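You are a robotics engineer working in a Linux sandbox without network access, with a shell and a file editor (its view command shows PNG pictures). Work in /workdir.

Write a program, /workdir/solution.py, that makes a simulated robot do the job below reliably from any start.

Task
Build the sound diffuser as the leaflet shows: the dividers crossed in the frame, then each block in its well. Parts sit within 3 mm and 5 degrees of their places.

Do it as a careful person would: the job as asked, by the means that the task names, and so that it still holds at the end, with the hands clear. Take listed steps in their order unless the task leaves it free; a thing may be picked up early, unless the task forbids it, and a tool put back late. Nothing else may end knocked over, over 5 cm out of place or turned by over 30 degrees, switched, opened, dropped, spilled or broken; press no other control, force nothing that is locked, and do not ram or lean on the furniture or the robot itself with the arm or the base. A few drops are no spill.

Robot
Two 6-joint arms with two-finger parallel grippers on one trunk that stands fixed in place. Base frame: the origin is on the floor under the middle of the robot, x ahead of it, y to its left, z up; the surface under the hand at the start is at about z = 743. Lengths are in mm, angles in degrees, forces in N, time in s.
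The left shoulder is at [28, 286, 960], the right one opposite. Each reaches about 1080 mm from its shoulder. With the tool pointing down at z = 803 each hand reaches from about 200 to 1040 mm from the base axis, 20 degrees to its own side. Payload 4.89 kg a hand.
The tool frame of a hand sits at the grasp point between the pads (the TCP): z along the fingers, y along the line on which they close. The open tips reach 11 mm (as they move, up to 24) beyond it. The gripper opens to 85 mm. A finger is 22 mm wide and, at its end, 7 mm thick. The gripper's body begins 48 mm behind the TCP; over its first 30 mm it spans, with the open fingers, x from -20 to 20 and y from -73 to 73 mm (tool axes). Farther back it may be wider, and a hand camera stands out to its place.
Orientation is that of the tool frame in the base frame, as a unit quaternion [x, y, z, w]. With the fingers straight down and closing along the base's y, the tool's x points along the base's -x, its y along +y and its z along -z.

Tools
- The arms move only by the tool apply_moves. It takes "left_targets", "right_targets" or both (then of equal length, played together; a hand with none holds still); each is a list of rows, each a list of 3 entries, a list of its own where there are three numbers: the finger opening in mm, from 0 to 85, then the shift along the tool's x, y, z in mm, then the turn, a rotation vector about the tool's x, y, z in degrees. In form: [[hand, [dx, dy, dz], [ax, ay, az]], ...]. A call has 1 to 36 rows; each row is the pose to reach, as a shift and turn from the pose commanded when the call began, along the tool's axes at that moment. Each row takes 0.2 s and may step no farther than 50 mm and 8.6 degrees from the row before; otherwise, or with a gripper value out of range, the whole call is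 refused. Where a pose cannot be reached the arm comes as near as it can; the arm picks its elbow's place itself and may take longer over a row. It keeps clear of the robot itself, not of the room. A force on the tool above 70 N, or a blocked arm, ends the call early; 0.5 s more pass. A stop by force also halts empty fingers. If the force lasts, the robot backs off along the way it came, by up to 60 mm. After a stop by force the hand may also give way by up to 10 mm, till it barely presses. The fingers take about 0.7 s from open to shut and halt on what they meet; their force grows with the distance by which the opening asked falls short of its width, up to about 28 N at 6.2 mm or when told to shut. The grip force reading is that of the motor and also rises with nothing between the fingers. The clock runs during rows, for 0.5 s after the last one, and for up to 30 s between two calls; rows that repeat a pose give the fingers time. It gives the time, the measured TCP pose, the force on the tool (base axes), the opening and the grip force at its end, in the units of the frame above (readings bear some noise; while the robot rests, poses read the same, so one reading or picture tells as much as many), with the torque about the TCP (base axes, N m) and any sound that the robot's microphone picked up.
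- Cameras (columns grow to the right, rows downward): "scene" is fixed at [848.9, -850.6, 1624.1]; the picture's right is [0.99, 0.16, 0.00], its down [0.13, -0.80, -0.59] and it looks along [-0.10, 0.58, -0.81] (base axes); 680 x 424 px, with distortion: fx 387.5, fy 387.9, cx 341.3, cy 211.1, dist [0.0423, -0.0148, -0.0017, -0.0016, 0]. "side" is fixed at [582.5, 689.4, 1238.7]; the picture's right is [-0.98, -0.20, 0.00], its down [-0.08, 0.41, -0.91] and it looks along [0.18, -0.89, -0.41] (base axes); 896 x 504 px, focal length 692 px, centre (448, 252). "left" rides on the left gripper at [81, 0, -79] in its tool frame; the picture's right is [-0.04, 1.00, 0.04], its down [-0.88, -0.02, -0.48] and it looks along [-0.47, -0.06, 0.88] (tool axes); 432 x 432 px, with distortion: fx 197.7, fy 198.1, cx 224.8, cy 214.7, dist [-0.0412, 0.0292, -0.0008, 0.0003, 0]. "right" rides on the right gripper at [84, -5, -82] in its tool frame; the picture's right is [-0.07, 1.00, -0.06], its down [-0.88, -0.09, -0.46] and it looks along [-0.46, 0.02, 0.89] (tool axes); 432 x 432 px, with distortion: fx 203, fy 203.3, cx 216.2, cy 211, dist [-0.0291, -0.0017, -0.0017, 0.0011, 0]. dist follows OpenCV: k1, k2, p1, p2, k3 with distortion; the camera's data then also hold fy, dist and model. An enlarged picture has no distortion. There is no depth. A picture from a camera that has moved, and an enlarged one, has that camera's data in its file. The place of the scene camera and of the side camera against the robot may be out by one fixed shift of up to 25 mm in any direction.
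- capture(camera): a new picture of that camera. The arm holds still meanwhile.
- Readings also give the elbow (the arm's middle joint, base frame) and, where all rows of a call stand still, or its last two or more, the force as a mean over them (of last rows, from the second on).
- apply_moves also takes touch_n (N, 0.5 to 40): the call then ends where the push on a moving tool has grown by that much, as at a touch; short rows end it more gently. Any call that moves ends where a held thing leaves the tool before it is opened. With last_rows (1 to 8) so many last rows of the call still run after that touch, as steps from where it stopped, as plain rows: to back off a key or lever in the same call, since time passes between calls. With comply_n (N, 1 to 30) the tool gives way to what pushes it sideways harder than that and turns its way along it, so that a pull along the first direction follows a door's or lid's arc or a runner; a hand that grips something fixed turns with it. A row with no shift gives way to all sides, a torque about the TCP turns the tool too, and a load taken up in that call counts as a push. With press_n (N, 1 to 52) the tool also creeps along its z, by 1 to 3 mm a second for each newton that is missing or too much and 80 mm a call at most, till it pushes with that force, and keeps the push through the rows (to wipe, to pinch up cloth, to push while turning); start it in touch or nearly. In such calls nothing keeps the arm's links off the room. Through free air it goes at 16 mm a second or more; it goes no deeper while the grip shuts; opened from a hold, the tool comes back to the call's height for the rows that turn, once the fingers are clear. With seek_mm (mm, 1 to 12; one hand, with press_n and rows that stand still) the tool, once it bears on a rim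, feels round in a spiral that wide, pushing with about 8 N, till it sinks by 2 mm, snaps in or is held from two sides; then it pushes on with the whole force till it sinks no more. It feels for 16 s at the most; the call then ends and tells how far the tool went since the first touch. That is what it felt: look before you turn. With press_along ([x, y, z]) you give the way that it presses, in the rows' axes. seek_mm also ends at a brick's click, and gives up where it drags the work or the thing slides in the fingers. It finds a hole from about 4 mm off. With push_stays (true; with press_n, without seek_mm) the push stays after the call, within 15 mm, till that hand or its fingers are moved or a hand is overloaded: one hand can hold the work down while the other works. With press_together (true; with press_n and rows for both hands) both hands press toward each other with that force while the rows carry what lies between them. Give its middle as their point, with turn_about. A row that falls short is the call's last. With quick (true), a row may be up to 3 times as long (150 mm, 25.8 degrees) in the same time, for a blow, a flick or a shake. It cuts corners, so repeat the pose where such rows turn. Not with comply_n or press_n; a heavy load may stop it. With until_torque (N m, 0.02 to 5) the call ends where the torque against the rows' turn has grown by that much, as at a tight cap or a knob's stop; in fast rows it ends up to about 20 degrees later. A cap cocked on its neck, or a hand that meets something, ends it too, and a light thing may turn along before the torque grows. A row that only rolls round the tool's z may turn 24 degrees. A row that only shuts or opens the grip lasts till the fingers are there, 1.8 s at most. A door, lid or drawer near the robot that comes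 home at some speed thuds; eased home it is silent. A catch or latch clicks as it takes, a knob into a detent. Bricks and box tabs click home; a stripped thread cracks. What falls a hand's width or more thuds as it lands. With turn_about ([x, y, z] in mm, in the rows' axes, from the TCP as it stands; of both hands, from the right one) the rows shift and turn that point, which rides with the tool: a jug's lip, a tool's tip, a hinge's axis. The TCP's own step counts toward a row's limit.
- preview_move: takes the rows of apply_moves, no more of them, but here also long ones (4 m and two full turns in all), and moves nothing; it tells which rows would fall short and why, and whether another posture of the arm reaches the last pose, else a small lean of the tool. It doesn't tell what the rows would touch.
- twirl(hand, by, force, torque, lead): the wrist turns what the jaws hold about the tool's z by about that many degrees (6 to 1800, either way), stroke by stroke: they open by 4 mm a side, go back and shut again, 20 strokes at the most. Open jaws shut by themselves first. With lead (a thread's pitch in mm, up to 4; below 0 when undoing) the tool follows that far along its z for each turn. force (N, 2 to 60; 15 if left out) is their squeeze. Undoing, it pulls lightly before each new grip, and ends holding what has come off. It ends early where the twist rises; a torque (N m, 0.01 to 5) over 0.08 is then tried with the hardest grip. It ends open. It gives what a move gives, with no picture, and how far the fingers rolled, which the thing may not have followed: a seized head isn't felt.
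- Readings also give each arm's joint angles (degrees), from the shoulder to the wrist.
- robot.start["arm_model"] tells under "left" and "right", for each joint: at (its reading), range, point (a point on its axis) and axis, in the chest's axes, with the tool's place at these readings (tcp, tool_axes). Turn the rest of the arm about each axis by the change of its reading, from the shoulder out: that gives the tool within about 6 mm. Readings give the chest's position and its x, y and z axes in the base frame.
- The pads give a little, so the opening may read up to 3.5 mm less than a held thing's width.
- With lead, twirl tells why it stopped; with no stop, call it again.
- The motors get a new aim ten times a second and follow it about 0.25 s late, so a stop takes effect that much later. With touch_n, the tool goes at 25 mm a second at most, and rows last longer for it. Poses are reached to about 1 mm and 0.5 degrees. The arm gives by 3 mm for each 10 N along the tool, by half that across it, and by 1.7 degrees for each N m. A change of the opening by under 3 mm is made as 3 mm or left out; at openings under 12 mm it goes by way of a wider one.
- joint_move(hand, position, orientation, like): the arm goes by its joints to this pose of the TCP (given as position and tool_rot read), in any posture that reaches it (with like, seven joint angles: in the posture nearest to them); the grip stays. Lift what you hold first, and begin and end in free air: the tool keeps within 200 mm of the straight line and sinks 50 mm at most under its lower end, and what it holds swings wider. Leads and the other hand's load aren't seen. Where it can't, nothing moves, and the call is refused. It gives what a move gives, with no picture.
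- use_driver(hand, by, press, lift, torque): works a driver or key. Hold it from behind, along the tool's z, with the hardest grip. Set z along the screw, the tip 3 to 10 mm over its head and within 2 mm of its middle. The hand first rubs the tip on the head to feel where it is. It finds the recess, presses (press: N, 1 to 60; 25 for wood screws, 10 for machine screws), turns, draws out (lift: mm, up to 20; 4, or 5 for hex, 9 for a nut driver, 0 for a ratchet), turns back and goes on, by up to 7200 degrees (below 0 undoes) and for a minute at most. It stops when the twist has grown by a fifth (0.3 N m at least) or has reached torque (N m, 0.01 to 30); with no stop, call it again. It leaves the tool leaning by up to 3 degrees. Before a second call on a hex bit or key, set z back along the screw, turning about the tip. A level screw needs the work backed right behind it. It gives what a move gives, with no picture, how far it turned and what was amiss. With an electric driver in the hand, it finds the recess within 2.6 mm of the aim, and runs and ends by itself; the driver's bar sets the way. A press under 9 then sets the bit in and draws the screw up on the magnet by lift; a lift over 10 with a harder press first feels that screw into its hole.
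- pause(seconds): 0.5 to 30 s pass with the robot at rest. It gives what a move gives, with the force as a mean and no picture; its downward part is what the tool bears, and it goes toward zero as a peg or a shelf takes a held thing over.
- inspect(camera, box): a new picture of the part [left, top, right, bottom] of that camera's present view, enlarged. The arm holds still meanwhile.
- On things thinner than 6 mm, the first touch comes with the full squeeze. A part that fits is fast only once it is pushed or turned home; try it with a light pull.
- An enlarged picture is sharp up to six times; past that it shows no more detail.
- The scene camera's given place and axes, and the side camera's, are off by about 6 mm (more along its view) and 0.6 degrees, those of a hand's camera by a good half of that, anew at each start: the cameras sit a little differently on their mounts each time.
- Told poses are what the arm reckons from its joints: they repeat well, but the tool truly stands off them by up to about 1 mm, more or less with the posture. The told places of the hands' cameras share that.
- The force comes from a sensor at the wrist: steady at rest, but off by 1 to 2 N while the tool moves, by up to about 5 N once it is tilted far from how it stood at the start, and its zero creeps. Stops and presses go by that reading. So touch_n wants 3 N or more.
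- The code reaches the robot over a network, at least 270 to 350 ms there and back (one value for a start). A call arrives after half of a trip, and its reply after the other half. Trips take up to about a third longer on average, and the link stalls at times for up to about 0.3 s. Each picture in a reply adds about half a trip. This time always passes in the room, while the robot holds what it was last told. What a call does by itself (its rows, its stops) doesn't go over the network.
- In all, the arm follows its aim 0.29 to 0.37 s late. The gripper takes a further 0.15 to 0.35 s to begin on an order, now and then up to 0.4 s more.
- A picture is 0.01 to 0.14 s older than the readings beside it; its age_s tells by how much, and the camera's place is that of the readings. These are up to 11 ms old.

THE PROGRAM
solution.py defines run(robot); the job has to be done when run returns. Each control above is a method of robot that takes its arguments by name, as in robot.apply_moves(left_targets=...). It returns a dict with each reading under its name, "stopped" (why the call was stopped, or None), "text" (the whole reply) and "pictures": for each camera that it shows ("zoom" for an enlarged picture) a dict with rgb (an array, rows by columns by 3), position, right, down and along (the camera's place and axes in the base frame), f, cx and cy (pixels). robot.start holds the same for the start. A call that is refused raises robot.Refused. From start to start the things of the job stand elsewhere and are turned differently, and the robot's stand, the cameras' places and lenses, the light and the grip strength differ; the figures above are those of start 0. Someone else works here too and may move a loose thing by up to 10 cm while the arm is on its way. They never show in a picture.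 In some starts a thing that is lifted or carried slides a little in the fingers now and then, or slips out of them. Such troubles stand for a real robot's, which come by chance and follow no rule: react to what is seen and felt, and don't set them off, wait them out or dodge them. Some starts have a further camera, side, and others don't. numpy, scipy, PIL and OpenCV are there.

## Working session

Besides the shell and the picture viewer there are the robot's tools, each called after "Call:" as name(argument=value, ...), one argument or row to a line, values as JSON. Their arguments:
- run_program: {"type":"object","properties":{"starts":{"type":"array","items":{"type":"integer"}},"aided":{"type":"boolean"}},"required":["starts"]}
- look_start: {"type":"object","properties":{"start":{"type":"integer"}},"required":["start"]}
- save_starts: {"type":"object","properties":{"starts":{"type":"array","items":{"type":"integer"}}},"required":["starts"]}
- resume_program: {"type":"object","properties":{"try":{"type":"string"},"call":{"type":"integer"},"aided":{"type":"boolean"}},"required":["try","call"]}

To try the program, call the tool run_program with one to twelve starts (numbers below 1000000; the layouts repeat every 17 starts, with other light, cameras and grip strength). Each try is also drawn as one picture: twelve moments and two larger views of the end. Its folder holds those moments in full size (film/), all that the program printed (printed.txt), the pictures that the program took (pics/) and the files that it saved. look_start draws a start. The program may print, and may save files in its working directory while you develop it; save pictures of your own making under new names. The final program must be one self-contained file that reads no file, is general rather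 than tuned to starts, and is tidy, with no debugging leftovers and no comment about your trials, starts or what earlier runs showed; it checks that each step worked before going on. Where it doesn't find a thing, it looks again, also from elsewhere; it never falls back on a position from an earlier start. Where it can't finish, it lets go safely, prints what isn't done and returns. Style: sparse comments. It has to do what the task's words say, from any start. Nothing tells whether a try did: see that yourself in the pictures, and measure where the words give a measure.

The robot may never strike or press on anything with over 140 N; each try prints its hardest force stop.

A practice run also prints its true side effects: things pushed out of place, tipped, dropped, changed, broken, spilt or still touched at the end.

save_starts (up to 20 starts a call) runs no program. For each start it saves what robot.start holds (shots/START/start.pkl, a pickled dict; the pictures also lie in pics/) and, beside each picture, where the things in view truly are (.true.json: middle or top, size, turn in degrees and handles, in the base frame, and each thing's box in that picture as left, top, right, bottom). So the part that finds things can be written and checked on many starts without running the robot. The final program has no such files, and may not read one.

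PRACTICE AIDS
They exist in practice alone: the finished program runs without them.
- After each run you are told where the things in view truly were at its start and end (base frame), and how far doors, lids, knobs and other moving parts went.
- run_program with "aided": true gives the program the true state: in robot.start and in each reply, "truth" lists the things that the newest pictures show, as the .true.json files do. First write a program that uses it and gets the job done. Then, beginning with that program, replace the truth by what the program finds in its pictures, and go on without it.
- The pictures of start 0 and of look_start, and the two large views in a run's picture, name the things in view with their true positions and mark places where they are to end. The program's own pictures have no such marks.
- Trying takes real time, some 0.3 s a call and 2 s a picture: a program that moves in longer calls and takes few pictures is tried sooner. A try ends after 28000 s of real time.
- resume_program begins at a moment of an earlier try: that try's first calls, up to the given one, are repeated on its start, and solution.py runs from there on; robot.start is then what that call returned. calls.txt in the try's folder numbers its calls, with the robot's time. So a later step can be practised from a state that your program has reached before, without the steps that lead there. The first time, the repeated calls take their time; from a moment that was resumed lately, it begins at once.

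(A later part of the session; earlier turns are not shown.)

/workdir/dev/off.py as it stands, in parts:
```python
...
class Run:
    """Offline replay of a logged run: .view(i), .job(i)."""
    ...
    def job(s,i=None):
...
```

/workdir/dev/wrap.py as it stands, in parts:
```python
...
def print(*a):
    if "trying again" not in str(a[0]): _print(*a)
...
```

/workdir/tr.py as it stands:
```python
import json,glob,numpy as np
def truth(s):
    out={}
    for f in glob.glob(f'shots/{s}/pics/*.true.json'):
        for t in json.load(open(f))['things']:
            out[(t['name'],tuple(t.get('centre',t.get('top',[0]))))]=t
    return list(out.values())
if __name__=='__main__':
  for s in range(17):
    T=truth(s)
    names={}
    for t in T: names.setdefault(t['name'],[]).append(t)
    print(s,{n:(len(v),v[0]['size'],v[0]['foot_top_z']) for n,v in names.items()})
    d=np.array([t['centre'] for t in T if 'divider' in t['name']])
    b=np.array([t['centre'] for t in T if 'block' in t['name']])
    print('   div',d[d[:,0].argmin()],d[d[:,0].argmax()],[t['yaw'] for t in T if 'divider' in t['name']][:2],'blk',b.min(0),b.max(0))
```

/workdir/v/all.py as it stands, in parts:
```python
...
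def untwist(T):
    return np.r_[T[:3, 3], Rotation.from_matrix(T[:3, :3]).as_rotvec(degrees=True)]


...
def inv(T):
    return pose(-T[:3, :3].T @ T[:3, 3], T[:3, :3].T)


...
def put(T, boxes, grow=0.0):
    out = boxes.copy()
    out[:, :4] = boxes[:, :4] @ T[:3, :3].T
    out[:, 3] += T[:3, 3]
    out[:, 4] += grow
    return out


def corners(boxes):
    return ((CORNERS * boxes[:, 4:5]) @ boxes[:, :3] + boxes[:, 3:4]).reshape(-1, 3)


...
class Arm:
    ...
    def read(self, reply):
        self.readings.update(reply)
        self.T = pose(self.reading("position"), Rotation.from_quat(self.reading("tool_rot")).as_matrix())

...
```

```bash
cd /workdir && cat src/70_job.py
```

```text
# ---------------------------------------------------------------- the job

MOST_STEPS, MOST_FAILURES = 150, 8


class Job(Tracker):
    def __init__(self, robot):
        super().__init__(robot)
        self.current, self.reviewed = None, set()

    def seize(self, part, arm, grasp):
        """Shuts the fingers at a grasp. False if the part, or something near it, turned out to stand elsewhere."""
        self.current = part
        before = self.approach(arm, part, grasp, self.obstacles(arm, [self.other(arm), part]), 0.2)
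        part.attempts.append((arm, grasp.tool(part)))
        self.travel(arm, self.hover(arm, before), max(grasp.opening, 40))
        near = part.T[:3, 3] + CORNERS * (200, 200, 0)
        if not self.audit([self.view_past(each, near, 0) for each in self.arms]):
            return False
        self.travel(arm, before)
        T, rating = settle(part, part.T, [arm.look(corners(part.boxes), 25)], self.screens(part), 4.5)
        note("pick", part.kind, arm.name, part.T[:3, 3], "share %.2f" % rating, "moved", untwist(inv(part.T) @ T), "lean", grasp.lean, "cost", grasp.cost)  #dbg
        if rating < 0.5 - 0.1 * part.failures:
            part.lose()
            raise Trouble(f"a {part.kind} part is not where it was")
        if rating > 0.5:
            part.T = T
        goal, before = grasp.tool(part), self.approach(arm, part, grasp, self.obstacles(arm, [part]), 0.0)
        if before is None:
            raise Trouble(f"there is no room to grasp a {part.kind} part")
        arm.play([between(arm.aim, before, u) for u in (0.3, 0.7, 1)] + [between(before, goal, 0.2)], grasp.opening)
        arm.follow([goal], 8, settle=1, touch_n=8)
        note(" down", untwist(inv(goal) @ arm.T), arm.reading("wrist_force"), arm.reading("joint angles"))  #dbg
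        arrived = norm(arm.T[:3, 3] - goal[:3, 3]) < 3.5
        if arrived:
            arm.grip(0)
            arm.rest()
        note(" shut", arm.gap, arm.reading("gripper_force"), arm.reading("wrist_force"), arm.reading("moment"), untwist(inv(goal) @ arm.T))  #dbg
        if grasp.width and not (arrived and grasp.least < arm.gap < grasp.width + 3 + 0.3 * abs(grasp.lean)):
            arm.grip(grasp.opening)
            arm.follow([before], 10)
            part.lose()
            raise Trouble(f"the fingers did not close on a {part.kind} part")
        return True

    def pick(self, part, arm, grasp):
        if not self.seize(part, arm, grasp):
            return False
        goal = grasp.tool(part)
        arm.part, arm.hold, part.holder, part.attempts = part, grasp.hold, arm, []
        high = self.raised(arm, goal, goal[2, 3] + 42)
        arm.follow([pose(20 * Z) @ goal] + ([] if high is None else [high]), 5 if grasp.lean else 14)
        note(" lifted", arm.gap, arm.reading("wrist_force"), arm.reading("moment"))  #dbg
        self.check_grip(arm)
        return True

    def height_left(self, arm, place, shift):
        """How far the held part's highest corner is still above its place."""
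        self.check_grip(arm)
        self.see_hold(arm, self.watch(arm, corners(arm.part.boxes), shift))
        note("  off", untwist(inv(shift @ place) @ arm.part.T), arm.reading("wrist_force"))  #dbg
        return (corners(arm.part.boxes) - corners(put(shift @ place, arm.part.block)))[:, 2].max()

    def wiggle(self, arm, radius):
        """Circles under a light push so that a part which stands on an edge drops in."""
        middle, a = pose(-1.0 * Z) @ arm.aim, np.radians(np.arange(0, 720, 45))
        sizes = radius * np.linspace(0.5, 1, len(a))
        arm.play([pose(r * np.array([np.cos(b), np.sin(b), 0])) @ middle for b, r in zip(a, sizes)] + [middle] * 2)

    def insert(self, arm, seat, place):
        """Lines the held part up by sight, then lowers it by feel, trying anew a little aside where it is held up."""
        part, depth = arm.part, WALL * self.scale
        clear = self.rise(part, seat)
        self.travel(arm, pose(Z * clear) @ place @ inv(arm.hold))

        def tool(height, aside=np.zeros(3)):
            return shift @ pose(Z * height) @ place @ pose(aside) @ inv(arm.hold)

        def fits():
            return self.room(arm, tool(0), self.obstacles(arm), part.width(arm.hold) + 6, 0.1) > -1.5

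        for heights in ((clear, depth + 7), (depth + 3.5,)):
            self.check_grip(arm)
            shift = self.see_frame(arm)[1]
            self.height_left(arm, place, shift)
            if fits():
                arm.follow([tool(h) for h in heights], 14, settle=2)
                arm.trim()
        aside, nudges = np.zeros(3), 0
        for peck in range(1, 17):
            self.check_grip(arm)
            if peck > 15 or not fits():
                arm.shift(Z * (clear - (part.T - place)[2, 3]), 6)
                raise Trouble(f"a {part.kind} part does not go into its place")
            above = pose(Z * (arm.aim - tool(0))[2, 3]) @ tool(0, aside)
            arm.follow([above, tool(-1, aside)], 2.5, settle=2, touch_n=5)
            left = self.height_left(arm, place, shift)
            if left > 9 and peck % 3 == 0:
                self.wiggle(arm, 2.0)
                arm.follow([tool(-1, aside)], 2.5, settle=2, touch_n=8)
                left = self.height_left(arm, place, shift)
            if left > (1.8 if peck == 1 else 9):
                note(" BLOCKED", peck, left)  #dbg
                aside = min(0.4 + 0.08 * peck, 1.3) * turn(Z, 90 + 137.5 * peck)[:3, 0] * (left > 9)
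            else:
                along = (inv(shift @ place) @ part.T)[0, 3]
                if part.kind != "lower" or abs(along) < 0.22 + 0.04 * nudges or peck > 12:
                    break
                aside, nudges = aside - X * along / (1.5 + 0.5 * nudges), nudges + 1
            arm.follow([pose(3 * Z) @ arm.aim, tool(left + 3, aside)], 10, settle=1)
        self.release(arm, 9)
        part.T, part.seat = place, seat
        arm.shift(Z * 40)
        self.review(arm, [part])

    def release(self, arm, extra):
        part = arm.part
        arm.grip(part.width(arm.hold) + extra)
        part.T, part.holder, arm.part = arm.T @ arm.hold, None, None

    def press(self, arm, spot):
        """Pushes down on a spot with the shut fingers."""
        obstacles, out = self.obstacles(arm, [self.other(arm)]), heading(arm.outward(spot))
        for tilt, yaw in product((0, 10, 20, 30), (45, -45, 135, -135, 0, 90, -90)):
            spin = heading(self.frame[:, 0]) - out + yaw
            T = pose(spot) @ turn(Z, out) @ turn(Y, -tilt) @ turn(Z, spin) @ pinch(0, 0, 0, 0)
            if all(self.room(arm, pose(height * Z) @ T, obstacles, 0) > height / 4 for height in (8, 30)):
                self.travel(arm, pose(30 * Z) @ T, 0)
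                arm.follow([pose(15 * Z) @ T], 10, settle=3)
                arm.follow([pose(-6 * Z) @ T], 2, settle=2, touch_n=18)
                note(" pressed", arm.reading("wrist_force"), (arm.T - T)[2, 3])  #dbg
                arm.follow([pose(30 * Z) @ T], 20)
                arm.grip(30)
                return

    def review(self, arm, parts):
        """Sees that the parts sit in their places, and presses home what stands proud. Any others become lost."""
        for attempt in range(4):
            points = corners(join(part.boxes for part in parts))
            views, shift = self.see_frame(arm, points)
            views += self.watch(arm, points, shift)
            proud = []
            for part in parts:
                place, others = shift @ part.T, self.screens(part)
                if sum(len(view.visible(part.shape, place, others)) for view in views) > 30:
                    T, rating = fit_seated(part, place, views, others)
                    note(" placed %s %.2f" % (part.kind, rating), untwist(inv(place) @ T))  #dbg
                    rises = (corners(put(T, part.block)) - corners(put(place, part.block)))[:, 2]
                    if rating < 0.35 or attempt == 3 and rises.mean() > 2.8:
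                        part.lose()
                        raise Trouble(f"a {part.kind} part does not sit in its place")
                    if rises.max() > 1.8 and attempt < 3:
                        end = 0.74 * part.half[0] * CORNERS[rises.argmax(), 0]
                        xs = (end, -end) if part.kind in DIVIDERS else (0,)
                        proud.append((part, [carry(place, x * X) + part.half[2] * Z for x in xs]))
            for _, spots in proud:
                for spot in spots:
                    self.press(arm, spot)
            parts = [part for part, _ in proud]
            if not parts:
                return

    def see_face(self, taker, part, grasp):
        """Measures from aside how a divider hangs in the other hand. Gives a list of no or one view."""
        giver, obstacles = part.holder, self.obstacles(taker)
        for angle, back, side in product((35, 25, 45, 15), (110, 170), (1, -1)):
            goal = part.T @ grasp.on_part @ turn(X, side * angle) @ pose(-back * Z)
            if self.room(taker, goal, obstacles, 85, 5) > 25:
                self.travel(taker, goal, 85, alone=False)
                self.check_grip(giver)
                views = [self.view_past(taker, corners(part.boxes), 30)]
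                T, share = fit_held(part, giver.T, giver.hold, views, join([]))
                note(" face %d %.2f" % (angle, share), untwist(inv(part.T) @ T))  #dbg
                if share > 0.45:
                    part.T, giver.hold = T, inv(giver.T) @ T
                taker.grip(30)
                return views
        return []

    def hand_over(self, giver, place, grasp):
        taker, part = self.other(giver), giver.part
        part.attempts.append((taker, place @ grasp.on_part))
        self.travel(giver, place @ inv(giver.hold))
        self.see_hold(giver)
        views = self.see_face(taker, part, grasp)
        self.travel(taker, part.T @ grasp.on_part @ pose(-45 * Z), 30, alone=False)
        self.check_grip(giver)
        views.append(self.view_past(taker, corners(part.boxes), 20))
        T, share = fit_edges(part.shape, part.T, views, join([]), (2, 2, 2, 0.2, 0.5, 0.5), (3, 2, 1, 0.5))
        note(" taker sees %.2f" % share, untwist(inv(part.T) @ T))  #dbg
        before = taker.aim
        stopped = taker.follow([(T if share > 0.4 else part.T) @ grasp.on_part], 8, settle=1, touch_n=8)
        if not stopped:
            taker.grip(0)
            taker.rest()
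        note(" taken", stopped, taker.gap, taker.reading("wrist_force"), untwist(inv(T @ grasp.on_part) @ taker.T))  #dbg
        if not 0.8 < taker.gap < grasp.width + 4:
            taker.grip(30)
            taker.follow([before], 15)
            raise Trouble("the other hand did not get hold of the divider")
        self.release(giver, 20)
        taker.part, taker.hold, part.holder = part, grasp.hold, taker
        giver.shift(-45 * giver.T[:3, 2])
        self.park(giver)

    def put_aside(self, arm, avoid=join([])):
        """Puts the held part on a free spot of the table or, if there is none, straight down."""
        part = arm.part
        place = self.spare_place(arm, part, arm.hold, avoid) if part.failures < MOST_FAILURES + 3 else None
        if place is not None:
            self.travel(arm, pose(25 * Z) @ place @ inv(arm.hold))
            self.see_hold(arm)
            arm.follow([pose(height * Z) @ place @ inv(arm.hold) for height in (20, 6)], 14)
        self.set_down(arm)
        if place is None:
            part.lose()
        else:
            part.T = place

    def set_down(self, arm):
        """Lowers the held part till it bears, and lets go."""
        self.check_grip(arm)
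        height = corners(arm.part.boxes)[:, 2].min() - self.table
        arm.shift(-Z * (height + 1.5), 2, settle=1, touch_n=4)
        note(" set down", arm.reading("wrist_force"), height)  #dbg
        self.check_grip(arm)
        self.release(arm, 14)
        arm.shift(-60 * arm.T[:3, 2])

    def deliver(self, arm):
        """Seats the held part, or passes it on for a better grip."""
        part = self.current = arm.part
        self.see_hold(arm)
        seats = self.open_seats(part.kind) if part in self.waiting() else []
        way = self.seating(arm, part, arm.hold, seats, self.obstacles(arm, [self.other(arm)]), 0.0)
        if way is not None:
            return self.insert(arm, *way[1:])
        part.failures += 0.5
        passing = seats and part.kind in DIVIDERS and len(part.attempts) < 2
        meeting = self.meeting(arm, part, arm.hold, seats) if passing else None
        return self.put_aside(arm) if meeting is None else self.hand_over(arm, *meeting)

    def waiting(self):
        """The parts that could go in now, in the leaflet's order."""
        kinds = [kind for kind in DIVIDERS if self.open_seats(kind)][:1] or BLOCKS
        left = [p for p in self.parts if p.seat is None and p.failures < MOST_FAILURES]
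        return [p for kind in kinds for p in left if p.kind == kind]

    def drag(self, part, seats):
        """Slides a part to where it can be taken up. False if there is no way."""
        found = self.dragging(part, seats)
        if found is None:
            return False
        arm, grasp, way = found
        if self.seize(part, arm, grasp):
            if not grasp.width:
                arm.shift(-11 * Z, 1, settle=2, touch_n=5)
            arm.follow([pose(u * way + Z * (1 if grasp.width else -2.5)) @ arm.aim for u in (0, 1)], 6)
            note(" dragged", part.kind, way, arm.reading("wrist_force"), arm.gap, grasp.width)  #dbg
            arm.grip(grasp.opening)
            part.T = pose(way) @ part.T
            back = self.approach(arm, part, grasp, self.obstacles(arm, [part]), 0.0)
            arm.follow([pose(30 * Z) @ arm.aim if back is None else back], 10)
            part.lose()
        return True

    def clear(self, part, seats):
        """Puts a neighbour that is in the way of the part aside. False if there is none."""
        others = [(clearance(part.boxes, p.boxes, 130), p) for p in self.parts if p.loose and p is not part]
        avoid = put(part.T, part.block, 110)
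        for distance, other in sorted(others, key=lambda each: each[0]):
            in_the_way = distance < 25 or distance < 130 and self.choose([part], seats, [other])
            choice = in_the_way and self.choose([other], [])
            if choice and self.spare_place(choice[1], other, choice[2].hold, avoid) is not None:
                note("clearing", other.kind, distance)  #dbg
                if self.pick(*choice):
                    self.see_hold(choice[1])
                    self.put_aside(choice[1], avoid)
                return True
        return False

    def fetch(self, parts):
        """Takes one of the parts up, a fallen one first, or makes room for that. False if nothing helps."""
        seats = self.open_seats(parts[0].kind)
        fallen = [p for p in parts if not p.upright or abs(inv(self.frame) @ p.T)[:2, 3].max() < OUTER + 20]
        choice = (self.choose(fallen, seats) or self.choose([p for p in parts if p not in fallen], seats)
                  or self.choose(parts, seats, margin=0.25))
        if choice is not None:
            self.pick(*choice)
            return True
        for part in parts:
            self.current = part
            if self.clear(part, seats) or self.drag(part, seats):
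                part.failures += 0.5
                return True
        return False

    def withdraw(self, arm):
        """Lifts a hand straight out from among the things."""
        high = self.raised(arm, arm.aim, self.table + 175)
        if high is not None and high[2, 3] > arm.aim[2, 3] + 1:
            arm.follow([high], 20, settle=1)
            arm.trim()

    def step(self):
        """Does the next thing. False once nothing more can be done."""
        for arm in self.arms:
            if arm.part is not None:
                self.deliver(arm)
                return True
        for part in self.parts:
            if part.T is None:
                self.search(part)
                return True
        unseen = [p for p in self.parts if p.seat is not None and p not in self.reviewed]
        if unseen and not self.open_seats(unseen[0].kind):
            self.reviewed.update(unseen)
            arm = self.nearest_arms(self.frame[:, 3])[0]
            goal = self.viewpoint(arm, self.frame[:3, 3], (280, 320, 360), (0, 10, 20, 30), (0,))
            if goal is not None:
                self.travel(arm, goal, 85)
                group = DIVIDERS if unseen[0].kind in DIVIDERS else BLOCKS
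                self.review(arm, [p for p in self.parts if p.seat is not None and p.kind in group])
            return True
        return any(self.fetch(list(parts)) for _, parts in groupby(self.waiting(), lambda part: part.kind))

    def build(self):
        self.survey()
        for _ in range(MOST_STEPS):
            try:
                if not self.step():
                    return
            except Trouble as trouble:
                note("TROUBLE", trouble)  #dbg
                print(f"{trouble}; trying again")
                if self.current is not None:
                    self.current.failures += 1
                for arm in self.arms:
                    arm.rest()
                    self.withdraw(arm)

    def finish(self):
        """Lets go of anything still held and takes both hands clear."""
        for action in (self.put_aside, self.set_down):
            for arm in self.arms:
                with suppress(Trouble):
                    if arm.part is not None:
                        action(arm)
        for action, arm in product((self.withdraw, self.park), self.arms):
            with suppress(Trouble):
                action(arm)

    def report(self):
        for kind in SIZES:
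            left = NUMBERS[kind] - sum(part.kind == kind and part.seat is not None for part in self.parts)
            if left:
                print(f"Not done: {left} {kind} {'divider' if kind in DIVIDERS else 'block'}(s) not in place.")


def run(robot):
    job = Job(robot)
    JOB.append(job)  #dbg
    try:
        job.build()
    except Trouble as trouble:
        note("TROUBLE", trouble)  #dbg
        print(f"Stopped: {trouble}.")
    finally:
        job.finish()
        job.report()
```

```bash
cd /workdir && cat dev/off.py dev/t14.py; ls runs/019_start9 runs/019_start9/film; tail -8 runs/019_start9/notes.txt; cat runs/019_start9/printed.txt | tail
```

```text
import pickle,glob,sys,time
sys.path.insert(0,'/workdir')
_src=''.join(open(f).read() for f in sorted(glob.glob('/workdir/src/*.py')));open('/workdir/v/all.py','w').write(_src)
exec(compile(_src,'/workdir/v/all.py','exec'))
np.set_printoptions(precision=2,suppress=True,linewidth=170)
from tr import truth
note=print
class Run:
    """Offline replay of a logged run: .view(i), .job(i)."""
    def __init__(s,name):
        s.d=sorted(glob.glob(f'/workdir/runs/{name}'))[-1];s.C=pickle.load(open(s.d+'/cell.pkl','rb'));s.L=pickle.load(open(s.d+'/log.pkl','rb'))
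    def job(s,i=None):
        class R: start=s.C['start']
        c=Job(R);J=s.C if i is None else s.L[i]['job']
        for k in('frame','scale','leaflet','rack','plan','surveyed'): setattr(c,k,J[k])
        for a,d in zip(c.arms,J['arms']): a.__dict__.update(d);a.read(s.L[-1 if i is None else i]['state'])
        for k,T,seat,h in J['parts']:
            p=Part(k,T,c.scale);p.seat=seat;c.parts.append(p)
            if h: p.holder=c.arms[h=='right'];p.holder.part=p
        if i is not None: a=c.arms[s.L[i]['cam']=='right'];a.T=camera_pose(s.L[i])@inv(a.mount)
        for a in c.arms: a.aim=a.T
        return c
    def view(s,i):
        p=dict(s.L[i]);a=s.C['arms'][p['cam']=='right'];p['rgb']=cv2.imdecode(p['enc'],1)
        return View(p,a['mount_error'],put(camera_pose(p)@inv(a['mount']),gripper_boxes(int(np.clip(p['state'][p['cam']+'_finger_gap']+1,0,85)))),a['neutral'])
def over(v,items=(),sc=1.,label='',gamma=1.):
    im=cv2.resize(np.uint8(255*(v.rgb[...,::-1]/255)**gamma),None,fx=sc,fy=sc,interpolation=cv2.INTER_CUBIC if sc>1 else cv2.INTER_AREA)
    for (sh,T,oth),col in zip(items,[(0,0,255),(0,255,0),(255,0,255)]*9):
        for u,w in (v.project(carry(T,sh.points[v.visible(sh,T,oth)]))+.5)*sc-.5: cv2.circle(im,(int(u*8),int(w*8)),7,col,-1,16,3)
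    cv2.putText(im,str(label),(4,14),0,0.5,(0,255,255),1);return im
def tile(ims,nc,out='/workdir/v/a.png'):
    ims=list(ims)
    while len(ims)%nc: ims.append(ims[0]*0)
    cv2.imwrite(out,np.vstack([np.hstack(ims[i:i+nc]) for i in range(0,len(ims),nc)]))
exec(open('/workdir/dev/off.py').read())
ims=[]
for a in sys.argv[1:]:
    d,*idx=a.split(':');r=Run(d)
    for i in map(int,idx):
        c=r.job(min(i+1,len(r.L)-1));c0=r.job(i);it=[]
        for p in c.parts:
            if p.T is not None and p.seat is None:
                T=p.T if p.holder is None else c0.arms[c.arms.index(p.holder)].T@p.holder.hold
                it.append((p.shape,T,join([])))
        ims.append(over(r.view(i),it,0.9,d[9:]+' %d'%i))
tile(ims,4)
runs/019_start9:
calls.txt
cell.pkl
film
film.png
log.pkl
notes.txt
pics
printed.txt
solution.py

runs/019_start9/film:
00_0s.png
01_22s.png
02_49s.png
03_90s.png
04_119s.png
05_157s.png
06_202s.png
07_253s.png
08_320s.png
09_449s.png
10_554s.png
11_682s.png
 611.3 c395 p142  locate 0.57 0.58 0.49 0.51c 0.69 0.69cx 0.47 0.35 0.44 0.45 0.88 0.64c
 611.3 c395 p142 search upper 0 170 5 0.88 [733.83 -71.22 748.04 -89.24 -13.68  13.68]
 611.3 c395 p142 FORCED DRAG upper [733.83 -71.22 748.04 -89.24 -13.68  13.68]
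 625.6 c402 p145 pick upper right [733.83 -71.22 748.04] share 0.92 moved [ 0.18 -0.1  -0.12  0.   -0.   -0.  ] lean 0.0 cost 0
 631.3 c404 p145  down [-0.42  0.12  0.81 -0.14 -0.13  0.06] [-0.6 -0.1 -0.8] [ 17.1  44.8   0.   89.2 149.   89.8   0. ]
 634.2 c406 p145  shut 0.0 17.7 [-0.4  0.  -0.9] [-0.02 -0.07 -0.02] [-0.45  0.12  0.71 -0.14 -0.13  0.06]
 637.4 c407 p145   !! {'stopped': "stopped in row 12 (right hand): the force on the tool changed by as much as was asked; the commanded pose now lies on the row's line, as far along as the tool got", 'stopped in row 12 (right hand)': "the force on the tool changed by as much as was
 640.7 c408 p145  dragged upper [49.95  2.12  0.  ] [-2.9  0.8  4.1] 0.0 0
Not done: 1 upper divider(s) not in place.
Not done: 4 short block(s) not in place.
Not done: 4 medium block(s) not in place.
Not done: 4 tall block(s) not in place.
cpu 505 seated 5
```

```bash
cd /workdir && cat src/30_see.py src/40_find.py | head -300
```

```text
# ---------------------------------------------------------------- pictures

def camera_pose(picture):
    u, _, v = np.linalg.svd(np.c_[picture["right"], picture["down"], picture["along"]])
    return pose(picture["position"], u @ v)


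def sample(image, uv, mode=cv2.INTER_LINEAR):
    flat = np.clip(uv, -9, 9999).reshape(-1, 2).astype(np.float32)
    rows = np.resize(flat, (len(flat) // 512 + 1, 512, 2))
    values = cv2.remap(image, rows, None, mode, borderMode=cv2.BORDER_REPLICATE)
    return values.reshape(-1, *image.shape[2:])[:len(flat)].reshape(uv.shape[:-1] + image.shape[2:])


def grain(rgb):
    """Edge directions as doubled angles, their strength levelled off."""
    smooth = cv2.GaussianBlur(np.log(rgb + 25), (0, 0), 0.9)
    gy, gx = np.gradient(smooth, axis=(0, 1))
    xx, yy, xy = (np.einsum("ijk,ijk->ij", a, b) for a, b in ((gx, gx), (gy, gy), (gx, gy)))
    return np.dstack([xx - yy, 2 * xy]) / (xx + yy + 0.04 ** 2)[..., None]


class View:
    """A picture with its camera and the fingers that stand in it."""

    def __init__(self, picture, error=np.eye(4), fingers=join([]), neutral=None):
        self.rgb = np.asarray(picture["rgb"], np.float32)
        self.f, self.centre = picture["f"], np.array([picture["cx"], picture["cy"]]) - 0.5
        self.told = camera_pose(picture)
        self.T = self.told @ error
        self.fingers = put(np.eye(4), fingers, 1.5)
        self.neutral = self.grey() if neutral is None else neutral

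    @property
    def eye(self):
        return self.T[:3, 3]

    def project(self, points):
        q = (points - self.eye) @ self.T[:3, :3]
        return np.where(q[..., 2:] > 1, q[..., :2] / np.maximum(q[..., 2:], 1) * self.f + self.centre, -1e4)

    def rays(self, uv):
        d = (np.asarray(uv) - self.centre) / self.f
        return unit(np.concatenate([d, np.ones_like(d[..., :1])], -1) @ self.T[:3, :3].T)

    def within(self, uv, border=3):
        rows, columns = self.rgb.shape[:2]
        u, v = uv[..., 0], uv[..., 1]
        return (u > border) & (v > border) & (u < columns - 1 - border) & (v < rows - 1 - border)

    def density(self, points):
        """Pixels a millimetre at the points."""
        return self.f / np.maximum((points - self.eye) @ self.T[:3, 2], 1)

    def visible(self, shape, T, others):
        points = carry(T, shape.points)
        k = np.nonzero(self.within(self.project(points)))[0]
        k = k[~hidden(self.eye, points[k], put(T, shape.boxes, -0.03))]
        return k[~hidden(self.eye, points[k], join([self.fingers, others]))]

    def cover(self, boxes):
        """The pixels that the boxes take up."""
        mask = np.zeros(self.rgb.shape[:2], np.uint8)
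        for q in carry(inv(self.T), corners(boxes)).reshape(-1, 8, 3):
            if (q[:, 2] > 5).sum() >= 4:
                uv = np.clip(q[:, :2] / np.maximum(q[:, 2:], 5) * self.f + self.centre, -2e4, 2e4)
                cv2.fillConvexPoly(mask, cv2.convexHull(np.int32(uv.round())), 1)
        return mask > 0

    def grey(self):
        """The colour that grey has in this picture."""
        pixels = self.rgb[::4, ::4].reshape(-1, 3)
        pixels = pixels[pixels.max(1) >= np.percentile(pixels.max(1), 35)]
        tint = np.ptp(pixels, axis=1) / (pixels.max(1) + 1)
        return np.median(pixels[tint <= max(0.2, np.percentile(tint, 20))], 0)

    @cached_property
    def tints(self):
        """Red over green, green over blue and brightness, as logarithms against grey."""
        r, g, b = np.moveaxis(np.log((cv2.GaussianBlur(self.rgb, (0, 0), 0.7) + 8) / (self.neutral + 8)), -1, 0)
        return np.float32([r - g, g - b, g])

    @cached_property
    def blind(self):
        return self.cover(self.fingers)

    @cached_property
    def grain(self):
        return grain(self.rgb)


def edge_scores(shape, poses, views, others, slack, most=160):
    """How well each of some like poses lays the shape's edges on the pictures' edges."""
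    total, count = np.zeros(len(poses)), 0
    middle = poses[len(poses) // 2]
    axes = poses[:, :3, :3].transpose(0, 2, 1)
    for view in views:
        k = view.visible(shape, middle, others)
        if len(k) < 8:
            continue
        weight, k = len(k), k[::len(k) // most + 1]
        points = shape.points[k] @ axes + poses[:, None, :3, 3]
        uv = view.project(points)
        t = unit(view.project(points + 0.1 * shape.tangents[k] @ axes) - uv + 1e-9)
        blur = min(slack * view.density(middle[:3, 3]), 12)
        field = sample(cv2.GaussianBlur(view.grain, (0, 0), blur) if blur > 0.7 else view.grain, uv)
        score = field[..., 0] * (t[..., 1] ** 2 - t[..., 0] ** 2) - 2 * field[..., 1] * t[..., 0] * t[..., 1]
        total += weight * (score * view.within(uv)).mean(1)
        count += weight
    return total / max(count, 1)


def variants(T, shifts, turns=((0,), (0,), (0,))):
    """Poses on a grid of shifts and turns along T's own axes."""
    spins = np.array([twist(np.r_[0, 0, 0, w]) for w in product(*turns)])
    moves = np.array(list(product(*shifts)), float)
    grid = np.repeat(spins, len(moves), 0)
    grid[:, :3, 3] = np.tile(moves, (len(spins), 1))
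    return T @ grid


def find_edges(view, points, tangents, reach):
    """For each edge point the nearby edge of the picture: its place, its normal, and if there is one."""
    uv = view.project(points)
    t = unit(view.project(points + 0.1 * tangents) - uv + 1e-9)
    normal = t[:, ::-1] * (-1, 1)
    reach = np.clip(reach * view.density(points), 1.8, 30)[:, None]
    steps = span(reach.max() + 3, 0.5)
    line = uv[:, None] + steps[:, None] * normal[:, None]
    strip = np.mean([sample(view.rgb, line + k * t[:, None], cv2.INTER_CUBIC) for k in (-1.5, -0.5, 0.5, 1.5)], 0)
    slope = 2 * norm(gaussian_filter1d(strip, 1.4, axis=1, order=1), axis=2)
    strength = (slope / (1.0 + 0.012 * strip.mean(2)))[:, 1:-1]
    peak = (slope[:, 1:-1] > slope[:, :-2]) & (slope[:, 1:-1] >= slope[:, 2:]) & (strength > 1)
    peak &= slope[:, 1:-1] > 0.3 * maximum_filter1d(slope, 13, axis=1)[:, 1:-1]
    merit = peak * (abs(steps[1:-1]) < reach) * np.minimum(strength, 6) * np.exp(-1.4 * (steps[1:-1] / reach) ** 2)
    best, each = merit.argmax(1) + 1, np.arange(len(uv))
    a, b, c = slope[each, best - 1], slope[each, best], slope[each, best + 1]
    offset = steps[best] + 0.25 * np.clip((a - c) / np.minimum(a - 2 * b + c, -1e-6), -1, 1)
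    return uv + offset[:, None] * normal, normal, merit.max(1) > 0


def fit_edges(shape, T, views, others, freedom, reaches=(2.0, 1.2, 0.7, 0.5)):
    """Refines a pose. freedom: its spread along and about its own axes. Also gives the share of edges found."""
    start, stiffness = T, 1 / np.square(np.array(freedom, float))
    seen = [(view, view.visible(shape, T, others)) for view in views]
    seen = [(view, k) for view, k in seen if len(k) >= 6]
    if not seen:
        return T, 0.0
    for reach in reaches:
        found = [find_edges(v, carry(T, shape.points[k]), shape.tangents[k] @ T[:3, :3].T, reach) for v, k in seen]
        for _ in range(4):
            H, g, hits = np.diag(stiffness), stiffness * untwist(inv(start) @ T), []
            for (view, k), (uv, normal, ok) in zip(seen, found):
                points = carry(T, shape.points[k])
                now, density = view.project(points), view.density(points)
                miss = ((now - uv) * normal).sum(1)
                pull = np.c_[normal, -(normal * (now - view.centre)).sum(1) / view.f] * density[:, None]
                pull = pull @ view.T[:3, :3].T @ T[:3, :3]
                J = np.c_[pull, np.radians(np.cross(shape.points[k], pull))]
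                weight = ok / (1 + (miss / np.maximum(0.4, reach * density / 3.5)) ** 2) ** 2
                H, g = H + J.T @ (J * weight[:, None]), g + J.T @ (weight * miss)
                hits.append(ok & (abs(miss) < np.maximum(0.8, 0.3 * density)))
            T = T @ twist(-np.linalg.solve(H, g))
    hits = np.concatenate(hits)
    return T, hits.sum() / max(len(hits), 25)


def match_edges(shape, T, views, others, *settings):
    """Refines a pose, and rates it from 0 to 1 by how many of the edges are there and how strong they are."""
    T, share = fit_edges(shape, T, views, others, *settings)
    return T, (share + edge_scores(shape, T[None], views, others, 0, 999)[0]) / 2


def plane_grid(T, xs, ys):
    u, v = np.meshgrid(xs, ys)
    return carry(T, np.dstack([u, v, np.zeros_like(u)]))


def spot_frame(view):
    """A rough pose of the frame from its green floor, or None."""
    xs, ys = np.arange(350, 1150, 2.0), np.arange(-700, 700, 2.0)
    uv = view.project(plane_grid(pose(Z * (TABLE_GUESS + FLOOR)), xs, ys))
    r, g, b = np.moveaxis(np.log(sample(view.rgb, uv) + 8) - np.log(view.neutral + 8), -1, 0)
    green = np.uint8((g - r > 0.2) & (g - b > 0.04) & view.within(uv))
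    green = cv2.morphologyEx(green, cv2.MORPH_OPEN, np.ones((7, 7), np.uint8))
    outlines = cv2.findContours(green, cv2.RETR_EXTERNAL, cv2.CHAIN_APPROX_SIMPLE)[0]
    for outline in sorted(outlines, key=cv2.contourArea, reverse=True):
        (u, v), sides, angle = cv2.minAreaRect(outline)
        if 60 < min(sides) and max(sides) < 120 and cv2.contourArea(outline) > 0.6 * sides[0] * sides[1]:
            centre = np.array([xs[0] + 2 * u, ys[0] + 2 * v, TABLE_GUESS + FLOOR])
            ray = (view.eye - centre) / (view.eye - centre)[2]
            return pose(centre + (ray + Z) * WALL / 2) @ turn(Z, (angle + 45) % 90 - 45)
    return None


def fit_frame(view, T, scale, reach):
    """The frame's pose as this one picture has it, and the share of its edges that were found."""
    shape, nothing = frame_shape(scale), join([])
    ray = T[:3, 3] - view.eye
    sizes = span(reach / 170, 0.025)
    turns = ((0,), (0,), span(reach / 4, 2) if reach > 15 else (0,))
    poses = np.concatenate([variants(pose(k * ray) @ T, (span(reach, 3), span(reach, 3), (0,)), turns) for k in sizes])
    order = np.argsort(-edge_scores(shape, poses, [view], nothing, 1.2))
    fits = [fit_edges(shape, poses[k], [view], nothing, (9, 9, 9, 0.5, 0.5, 3), (3, 2, 1.2, 0.7, 0.5))
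            for k in order[:4]]
    return fit_edges(shape, max(fits, key=lambda fit: fit[1])[0], [view], nothing, (9, 9, 9, 2, 2, 2), (1, 0.6, 0.5))


def adjust(sightings, arms):
    """Solves for the frame, the kit's scale and the cameras' mounts from sightings (arm, view, pose, scale)."""
    model = CORNERS * (OUTER, OUTER, WALL / 4) - Z * WALL / 4
    seen = [view.project(carry(T, model * scale)) for _, view, T, scale in sightings]

    def misses(x):
        points = carry(pose(x[:3]) @ turn(Z, x[3]), model * x[4])
        out = [x[5:17] / np.tile([3, 3, 3, 0.3, 0.3, 0.3], 2) * 0.5, x[17:] / 0.5 * 0.5]
        for (arm, view, _, _), uv in zip(sightings, seen):
            k = 5 + 6 * arms.index(arm)
            q = carry(inv(view.told @ twist(x[k:k + 6])), points + arm.side * x[17:])
            out.append((q[:, :2] / q[:, 2:] * view.f + view.centre - uv).ravel() * 200 / view.f)
        return np.concatenate(out)

    T, scale = sightings[-1][2:]
    x = least_squares(misses, np.r_[T[:3, 3], heading(T[:, 0]), scale, np.zeros(15)], loss="soft_l1",
                      f_scale=0.5, x_scale="jac").x
    return pose(x[:3]) @ turn(Z, x[3]), round(float(x[4]), 4), [twist(x[5:11]), twist(x[11:17])]


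# ---------------------------------------------------------------- finding things

class Part:
    """A divider or block. While it is lost it has no pose, only the pose that it last had."""

    def __init__(self, kind, T, scale):
        self.kind, self.T, self.last = kind, T, T
        self.shape, self.half = part_shape(kind, scale), np.array(SIZES[kind]) * scale / 2
        self.block = box((0, 0, 0), self.half)
        self.holder, self.seat, self.failures, self.attempts = None, None, 0, []

    @property
    def boxes(self):
        return put(self.T, self.block)

    @property
    def resting(self):
        return self.holder is None and self.T is not None

    @property
    def upright(self):
        return abs(self.T[2, 2]) > 0.97

    @property
    def loose(self):
        return self.resting and self.seat is None

    def width(self, hold):
        across = abs(hold[1, :3])
        return 2 * (across * (across > 0.2)) @ self.half

    def failed(self, arm, T):
        """How often the arm has gone for it in vain with about this tool pose."""
        return sum(each is arm and norm(untwist(inv(T) @ tried)) < 30 for each, tried in self.attempts)

    def lose(self):
        if self.holder is not None:
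            self.holder.part = None
        if self.T is not None:
            self.last = self.T
        self.T, self.holder, self.seat = None, None, None


def mosaic(views, images, masks, points):
    """The mean of the images at the points, leaving out what the masks hide, and how many views saw each."""
    total, weights, count = 0, 1e-6, 0
    for view, image, mask in zip(views, images, masks):
        uv = view.project(points)
        seen = view.within(uv) & (sample(np.uint8(mask), uv, cv2.INTER_NEAREST) == 0)
        weight = np.float32(seen * np.minimum(view.density(points), 1.5))[(...,) + (None,) * (image.ndim - 2)]
        total, weights, count = total + weight * sample(image, uv), weights + weight, count + seen
    return total / weights, count


def rectangles(image, length, width, angles, rim, most):
    """The best places (score, column, row, angle) of a rectangle that is brighter than all around it."""
    rows, columns = image.shape
    size = int(np.hypot(rows, columns)) + 1
    best, best_angle = np.full(image.shape, -1, np.float32), np.zeros(image.shape)

    def mean(turned, w, h):
        return cv2.blur(turned, (max(int(w), 1) | 1, max(int(h), 1) | 1))

    for angle in angles:
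        M = cv2.getRotationMatrix2D((columns / 2, rows / 2), angle, 1)
        M[:, 2] += (size - columns) / 2, (size - rows) / 2
        turned = cv2.warpAffine(image, M, (size, size), borderMode=cv2.BORDER_REPLICATE)
        sides = [np.roll(mean(turned, length, rim), s * int((width + rim) / 2 + 1.5), 0) for s in (-1, 1)]
        ends = [np.roll(mean(turned, rim, width), s * int((length + rim) / 2 + 1.5), 1) for s in (-1, 1)]
        around = (length * (0.25 * sum(sides) + 0.5 * np.maximum(*sides)) + width * 0.5 * sum(ends)) / (length + width)
        score = cv2.warpAffine(mean(turned, length - 1, width - 1) - around, M, (columns, rows),
                               flags=cv2.INTER_LINEAR | cv2.WARP_INVERSE_MAP)
```

View /workdir/runs/019_start9/film.png

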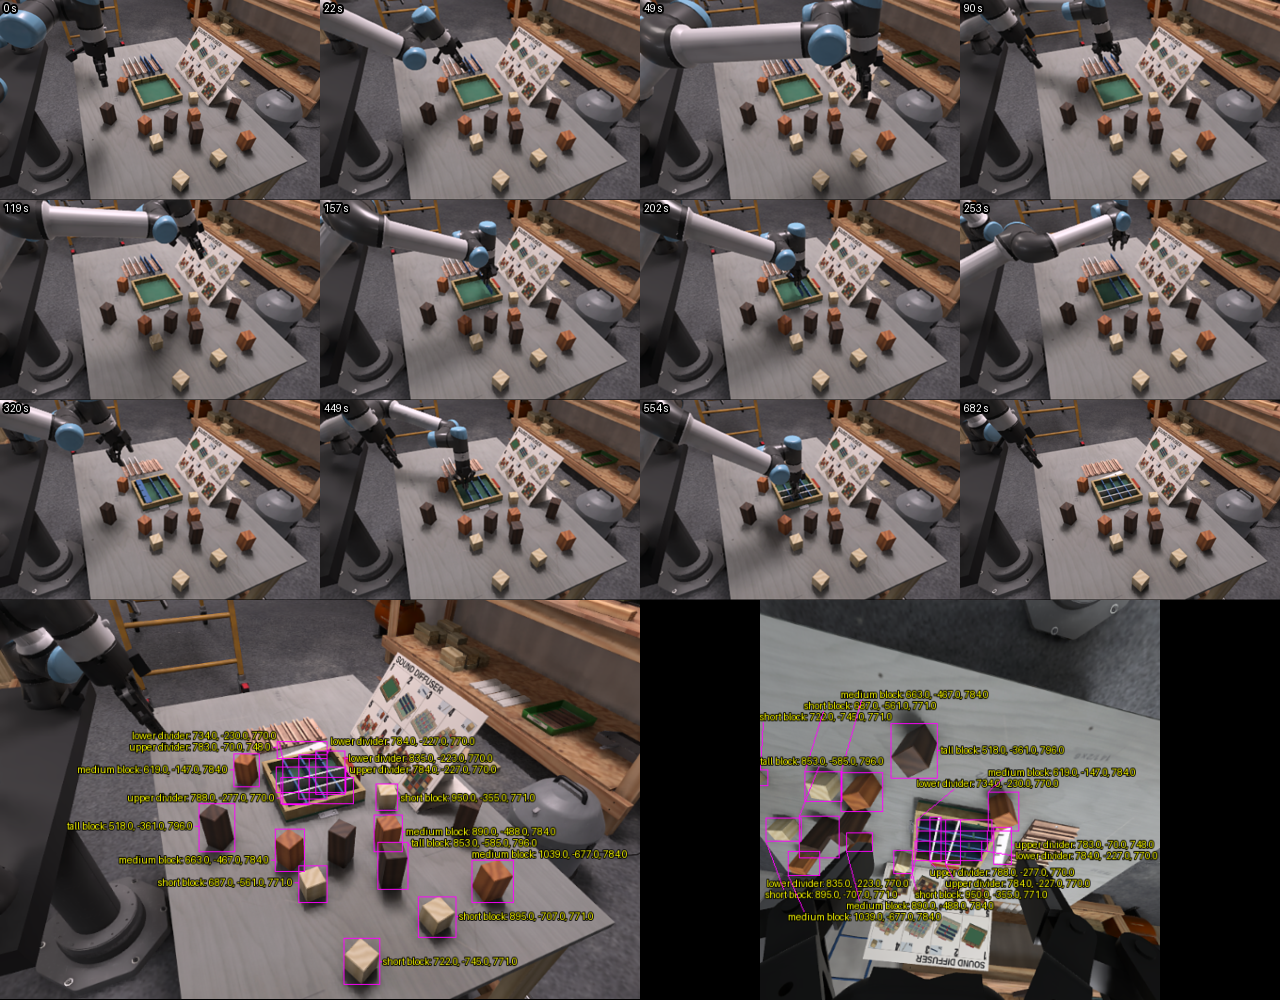

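```bash
cd /workdir && cat > dev/t30.py <<'EOF'
exec(open('/workdir/dev/off.py').read())
r=Run('019_start9');c=r.job()
print(len(r.L), untwist(c.frame), c.scale)
for p in c.parts:
    print(p.kind, None if p.T is None else untwist(inv(c.ground)@p.T), p.seat is not None)
print(corners(put(inv(c.ground),c.rack)).reshape(2,8,3)[:,[0,-1]])
EOF
cd dev && python3 t30.py; tail -30 ../runs/019_start9/calls.txt | cut -c1-150; grep -n "p14[5-9]\|p15" ../runs/019_start9/notes.txt | cut -c1-200
```

```text
146 [ 784.93 -226.61  785.47    0.      0.      4.1 ] 1.0275
upper [ -0.   -50.35  23.63   0.     0.     0.  ] True
medium [  86.68 -267.91   38.33    0.      0.     83.94] False
upper [ 0.    0.   23.63  0.    0.    0.  ] True
tall [ 282.15 -300.43   50.78   -0.     -0.     39.53] False
tall [-274.58 -115.5    50.03   -0.      0.     40.07] False
medium [ 222.48 -467.47   38.28   -0.     -0.     86.48] False
medium [-137.78 -231.49   37.55   -0.      0.     28.12] False
tall [ -28.82 -268.58   49.88   -0.      0.     34.15] False
medium [-158.78   91.49   37.3     0.     -0.     48.49] False
lower [ 0.    0.   23.63  0.    0.   90.  ] True
short [-120.7  -326.93   26.25   -0.     -0.      2.21] False
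lower [50.35  0.   23.63  0.    0.   90.  ] True
short [ -98.56 -512.53   25.79   -0.     -0.     24.19] False
tall [  42.83 -363.18   51.09   -0.     -0.     74.62] False
short [ 157.34 -138.94   25.7    -0.      0.     73.4 ] False
lower [-50.35   0.    23.63   0.     0.    90.  ] True
short [  76.6  -486.68   26.4    -0.     -0.      9.38] False
[[[-118.84  202.22   -0.  ]
  [ 129.77  337.85    6.16]]

 [[-101.84  202.22   -0.  ]
  [ 112.77  337.85   15.41]]]
384 596.3 s preview_move
385 599.6 s apply_moves
386 599.9 s inspect
387 600.4 s preview_move
388 603.5 s apply_moves
389 603.8 s inspect
390 604.4 s preview_move
391 606.6 s apply_moves
392 606.9 s inspect
393 607.5 s preview_move
394 611.3 s apply_moves
395 611.7 s inspect
396 619.2 s preview_move
397 622.0 s apply_moves
398 622.3 s inspect
399 622.9 s inspect
400 623.5 s preview_move
401 625.6 s apply_moves
402 625.9 s inspect
403 628.6 s apply_moves
404 631.3 s apply_moves
405 632.9 s apply_moves
406 634.2 s pause
407 637.4 s apply_moves
408 640.7 s apply_moves
409 642.3 s apply_moves
410 644.8 s apply_moves
411 677.4 s apply_moves
412 677.8 s preview_move
413 681.5 s apply_moves
189: 625.6 c402 p145 pick upper right [733.83 -71.22 748.04] share 0.92 moved [ 0.18 -0.1  -0.12  0.   -0.   -0.  ] lean 0.0 cost 0
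190: 631.3 c404 p145  down [-0.42  0.12  0.81 -0.14 -0.13  0.06] [-0.6 -0.1 -0.8] [ 17.1  44.8   0.   89.2 149.   89.8   0. ]
191: 634.2 c406 p145  shut 0.0 17.7 [-0.4  0.  -0.9] [-0.02 -0.07 -0.02] [-0.45  0.12  0.71 -0.14 -0.13  0.06]
192: 637.4 c407 p145   !! {'stopped': "stopped in row 12 (right hand): the force on the tool changed by as much as was asked; the commanded pose now lies on the row's line, as far along as the tool go
193: 640.7 c408 p145  dragged upper [49.95  2.12  0.  ] [-2.9  0.8  4.1] 0.0 0
```

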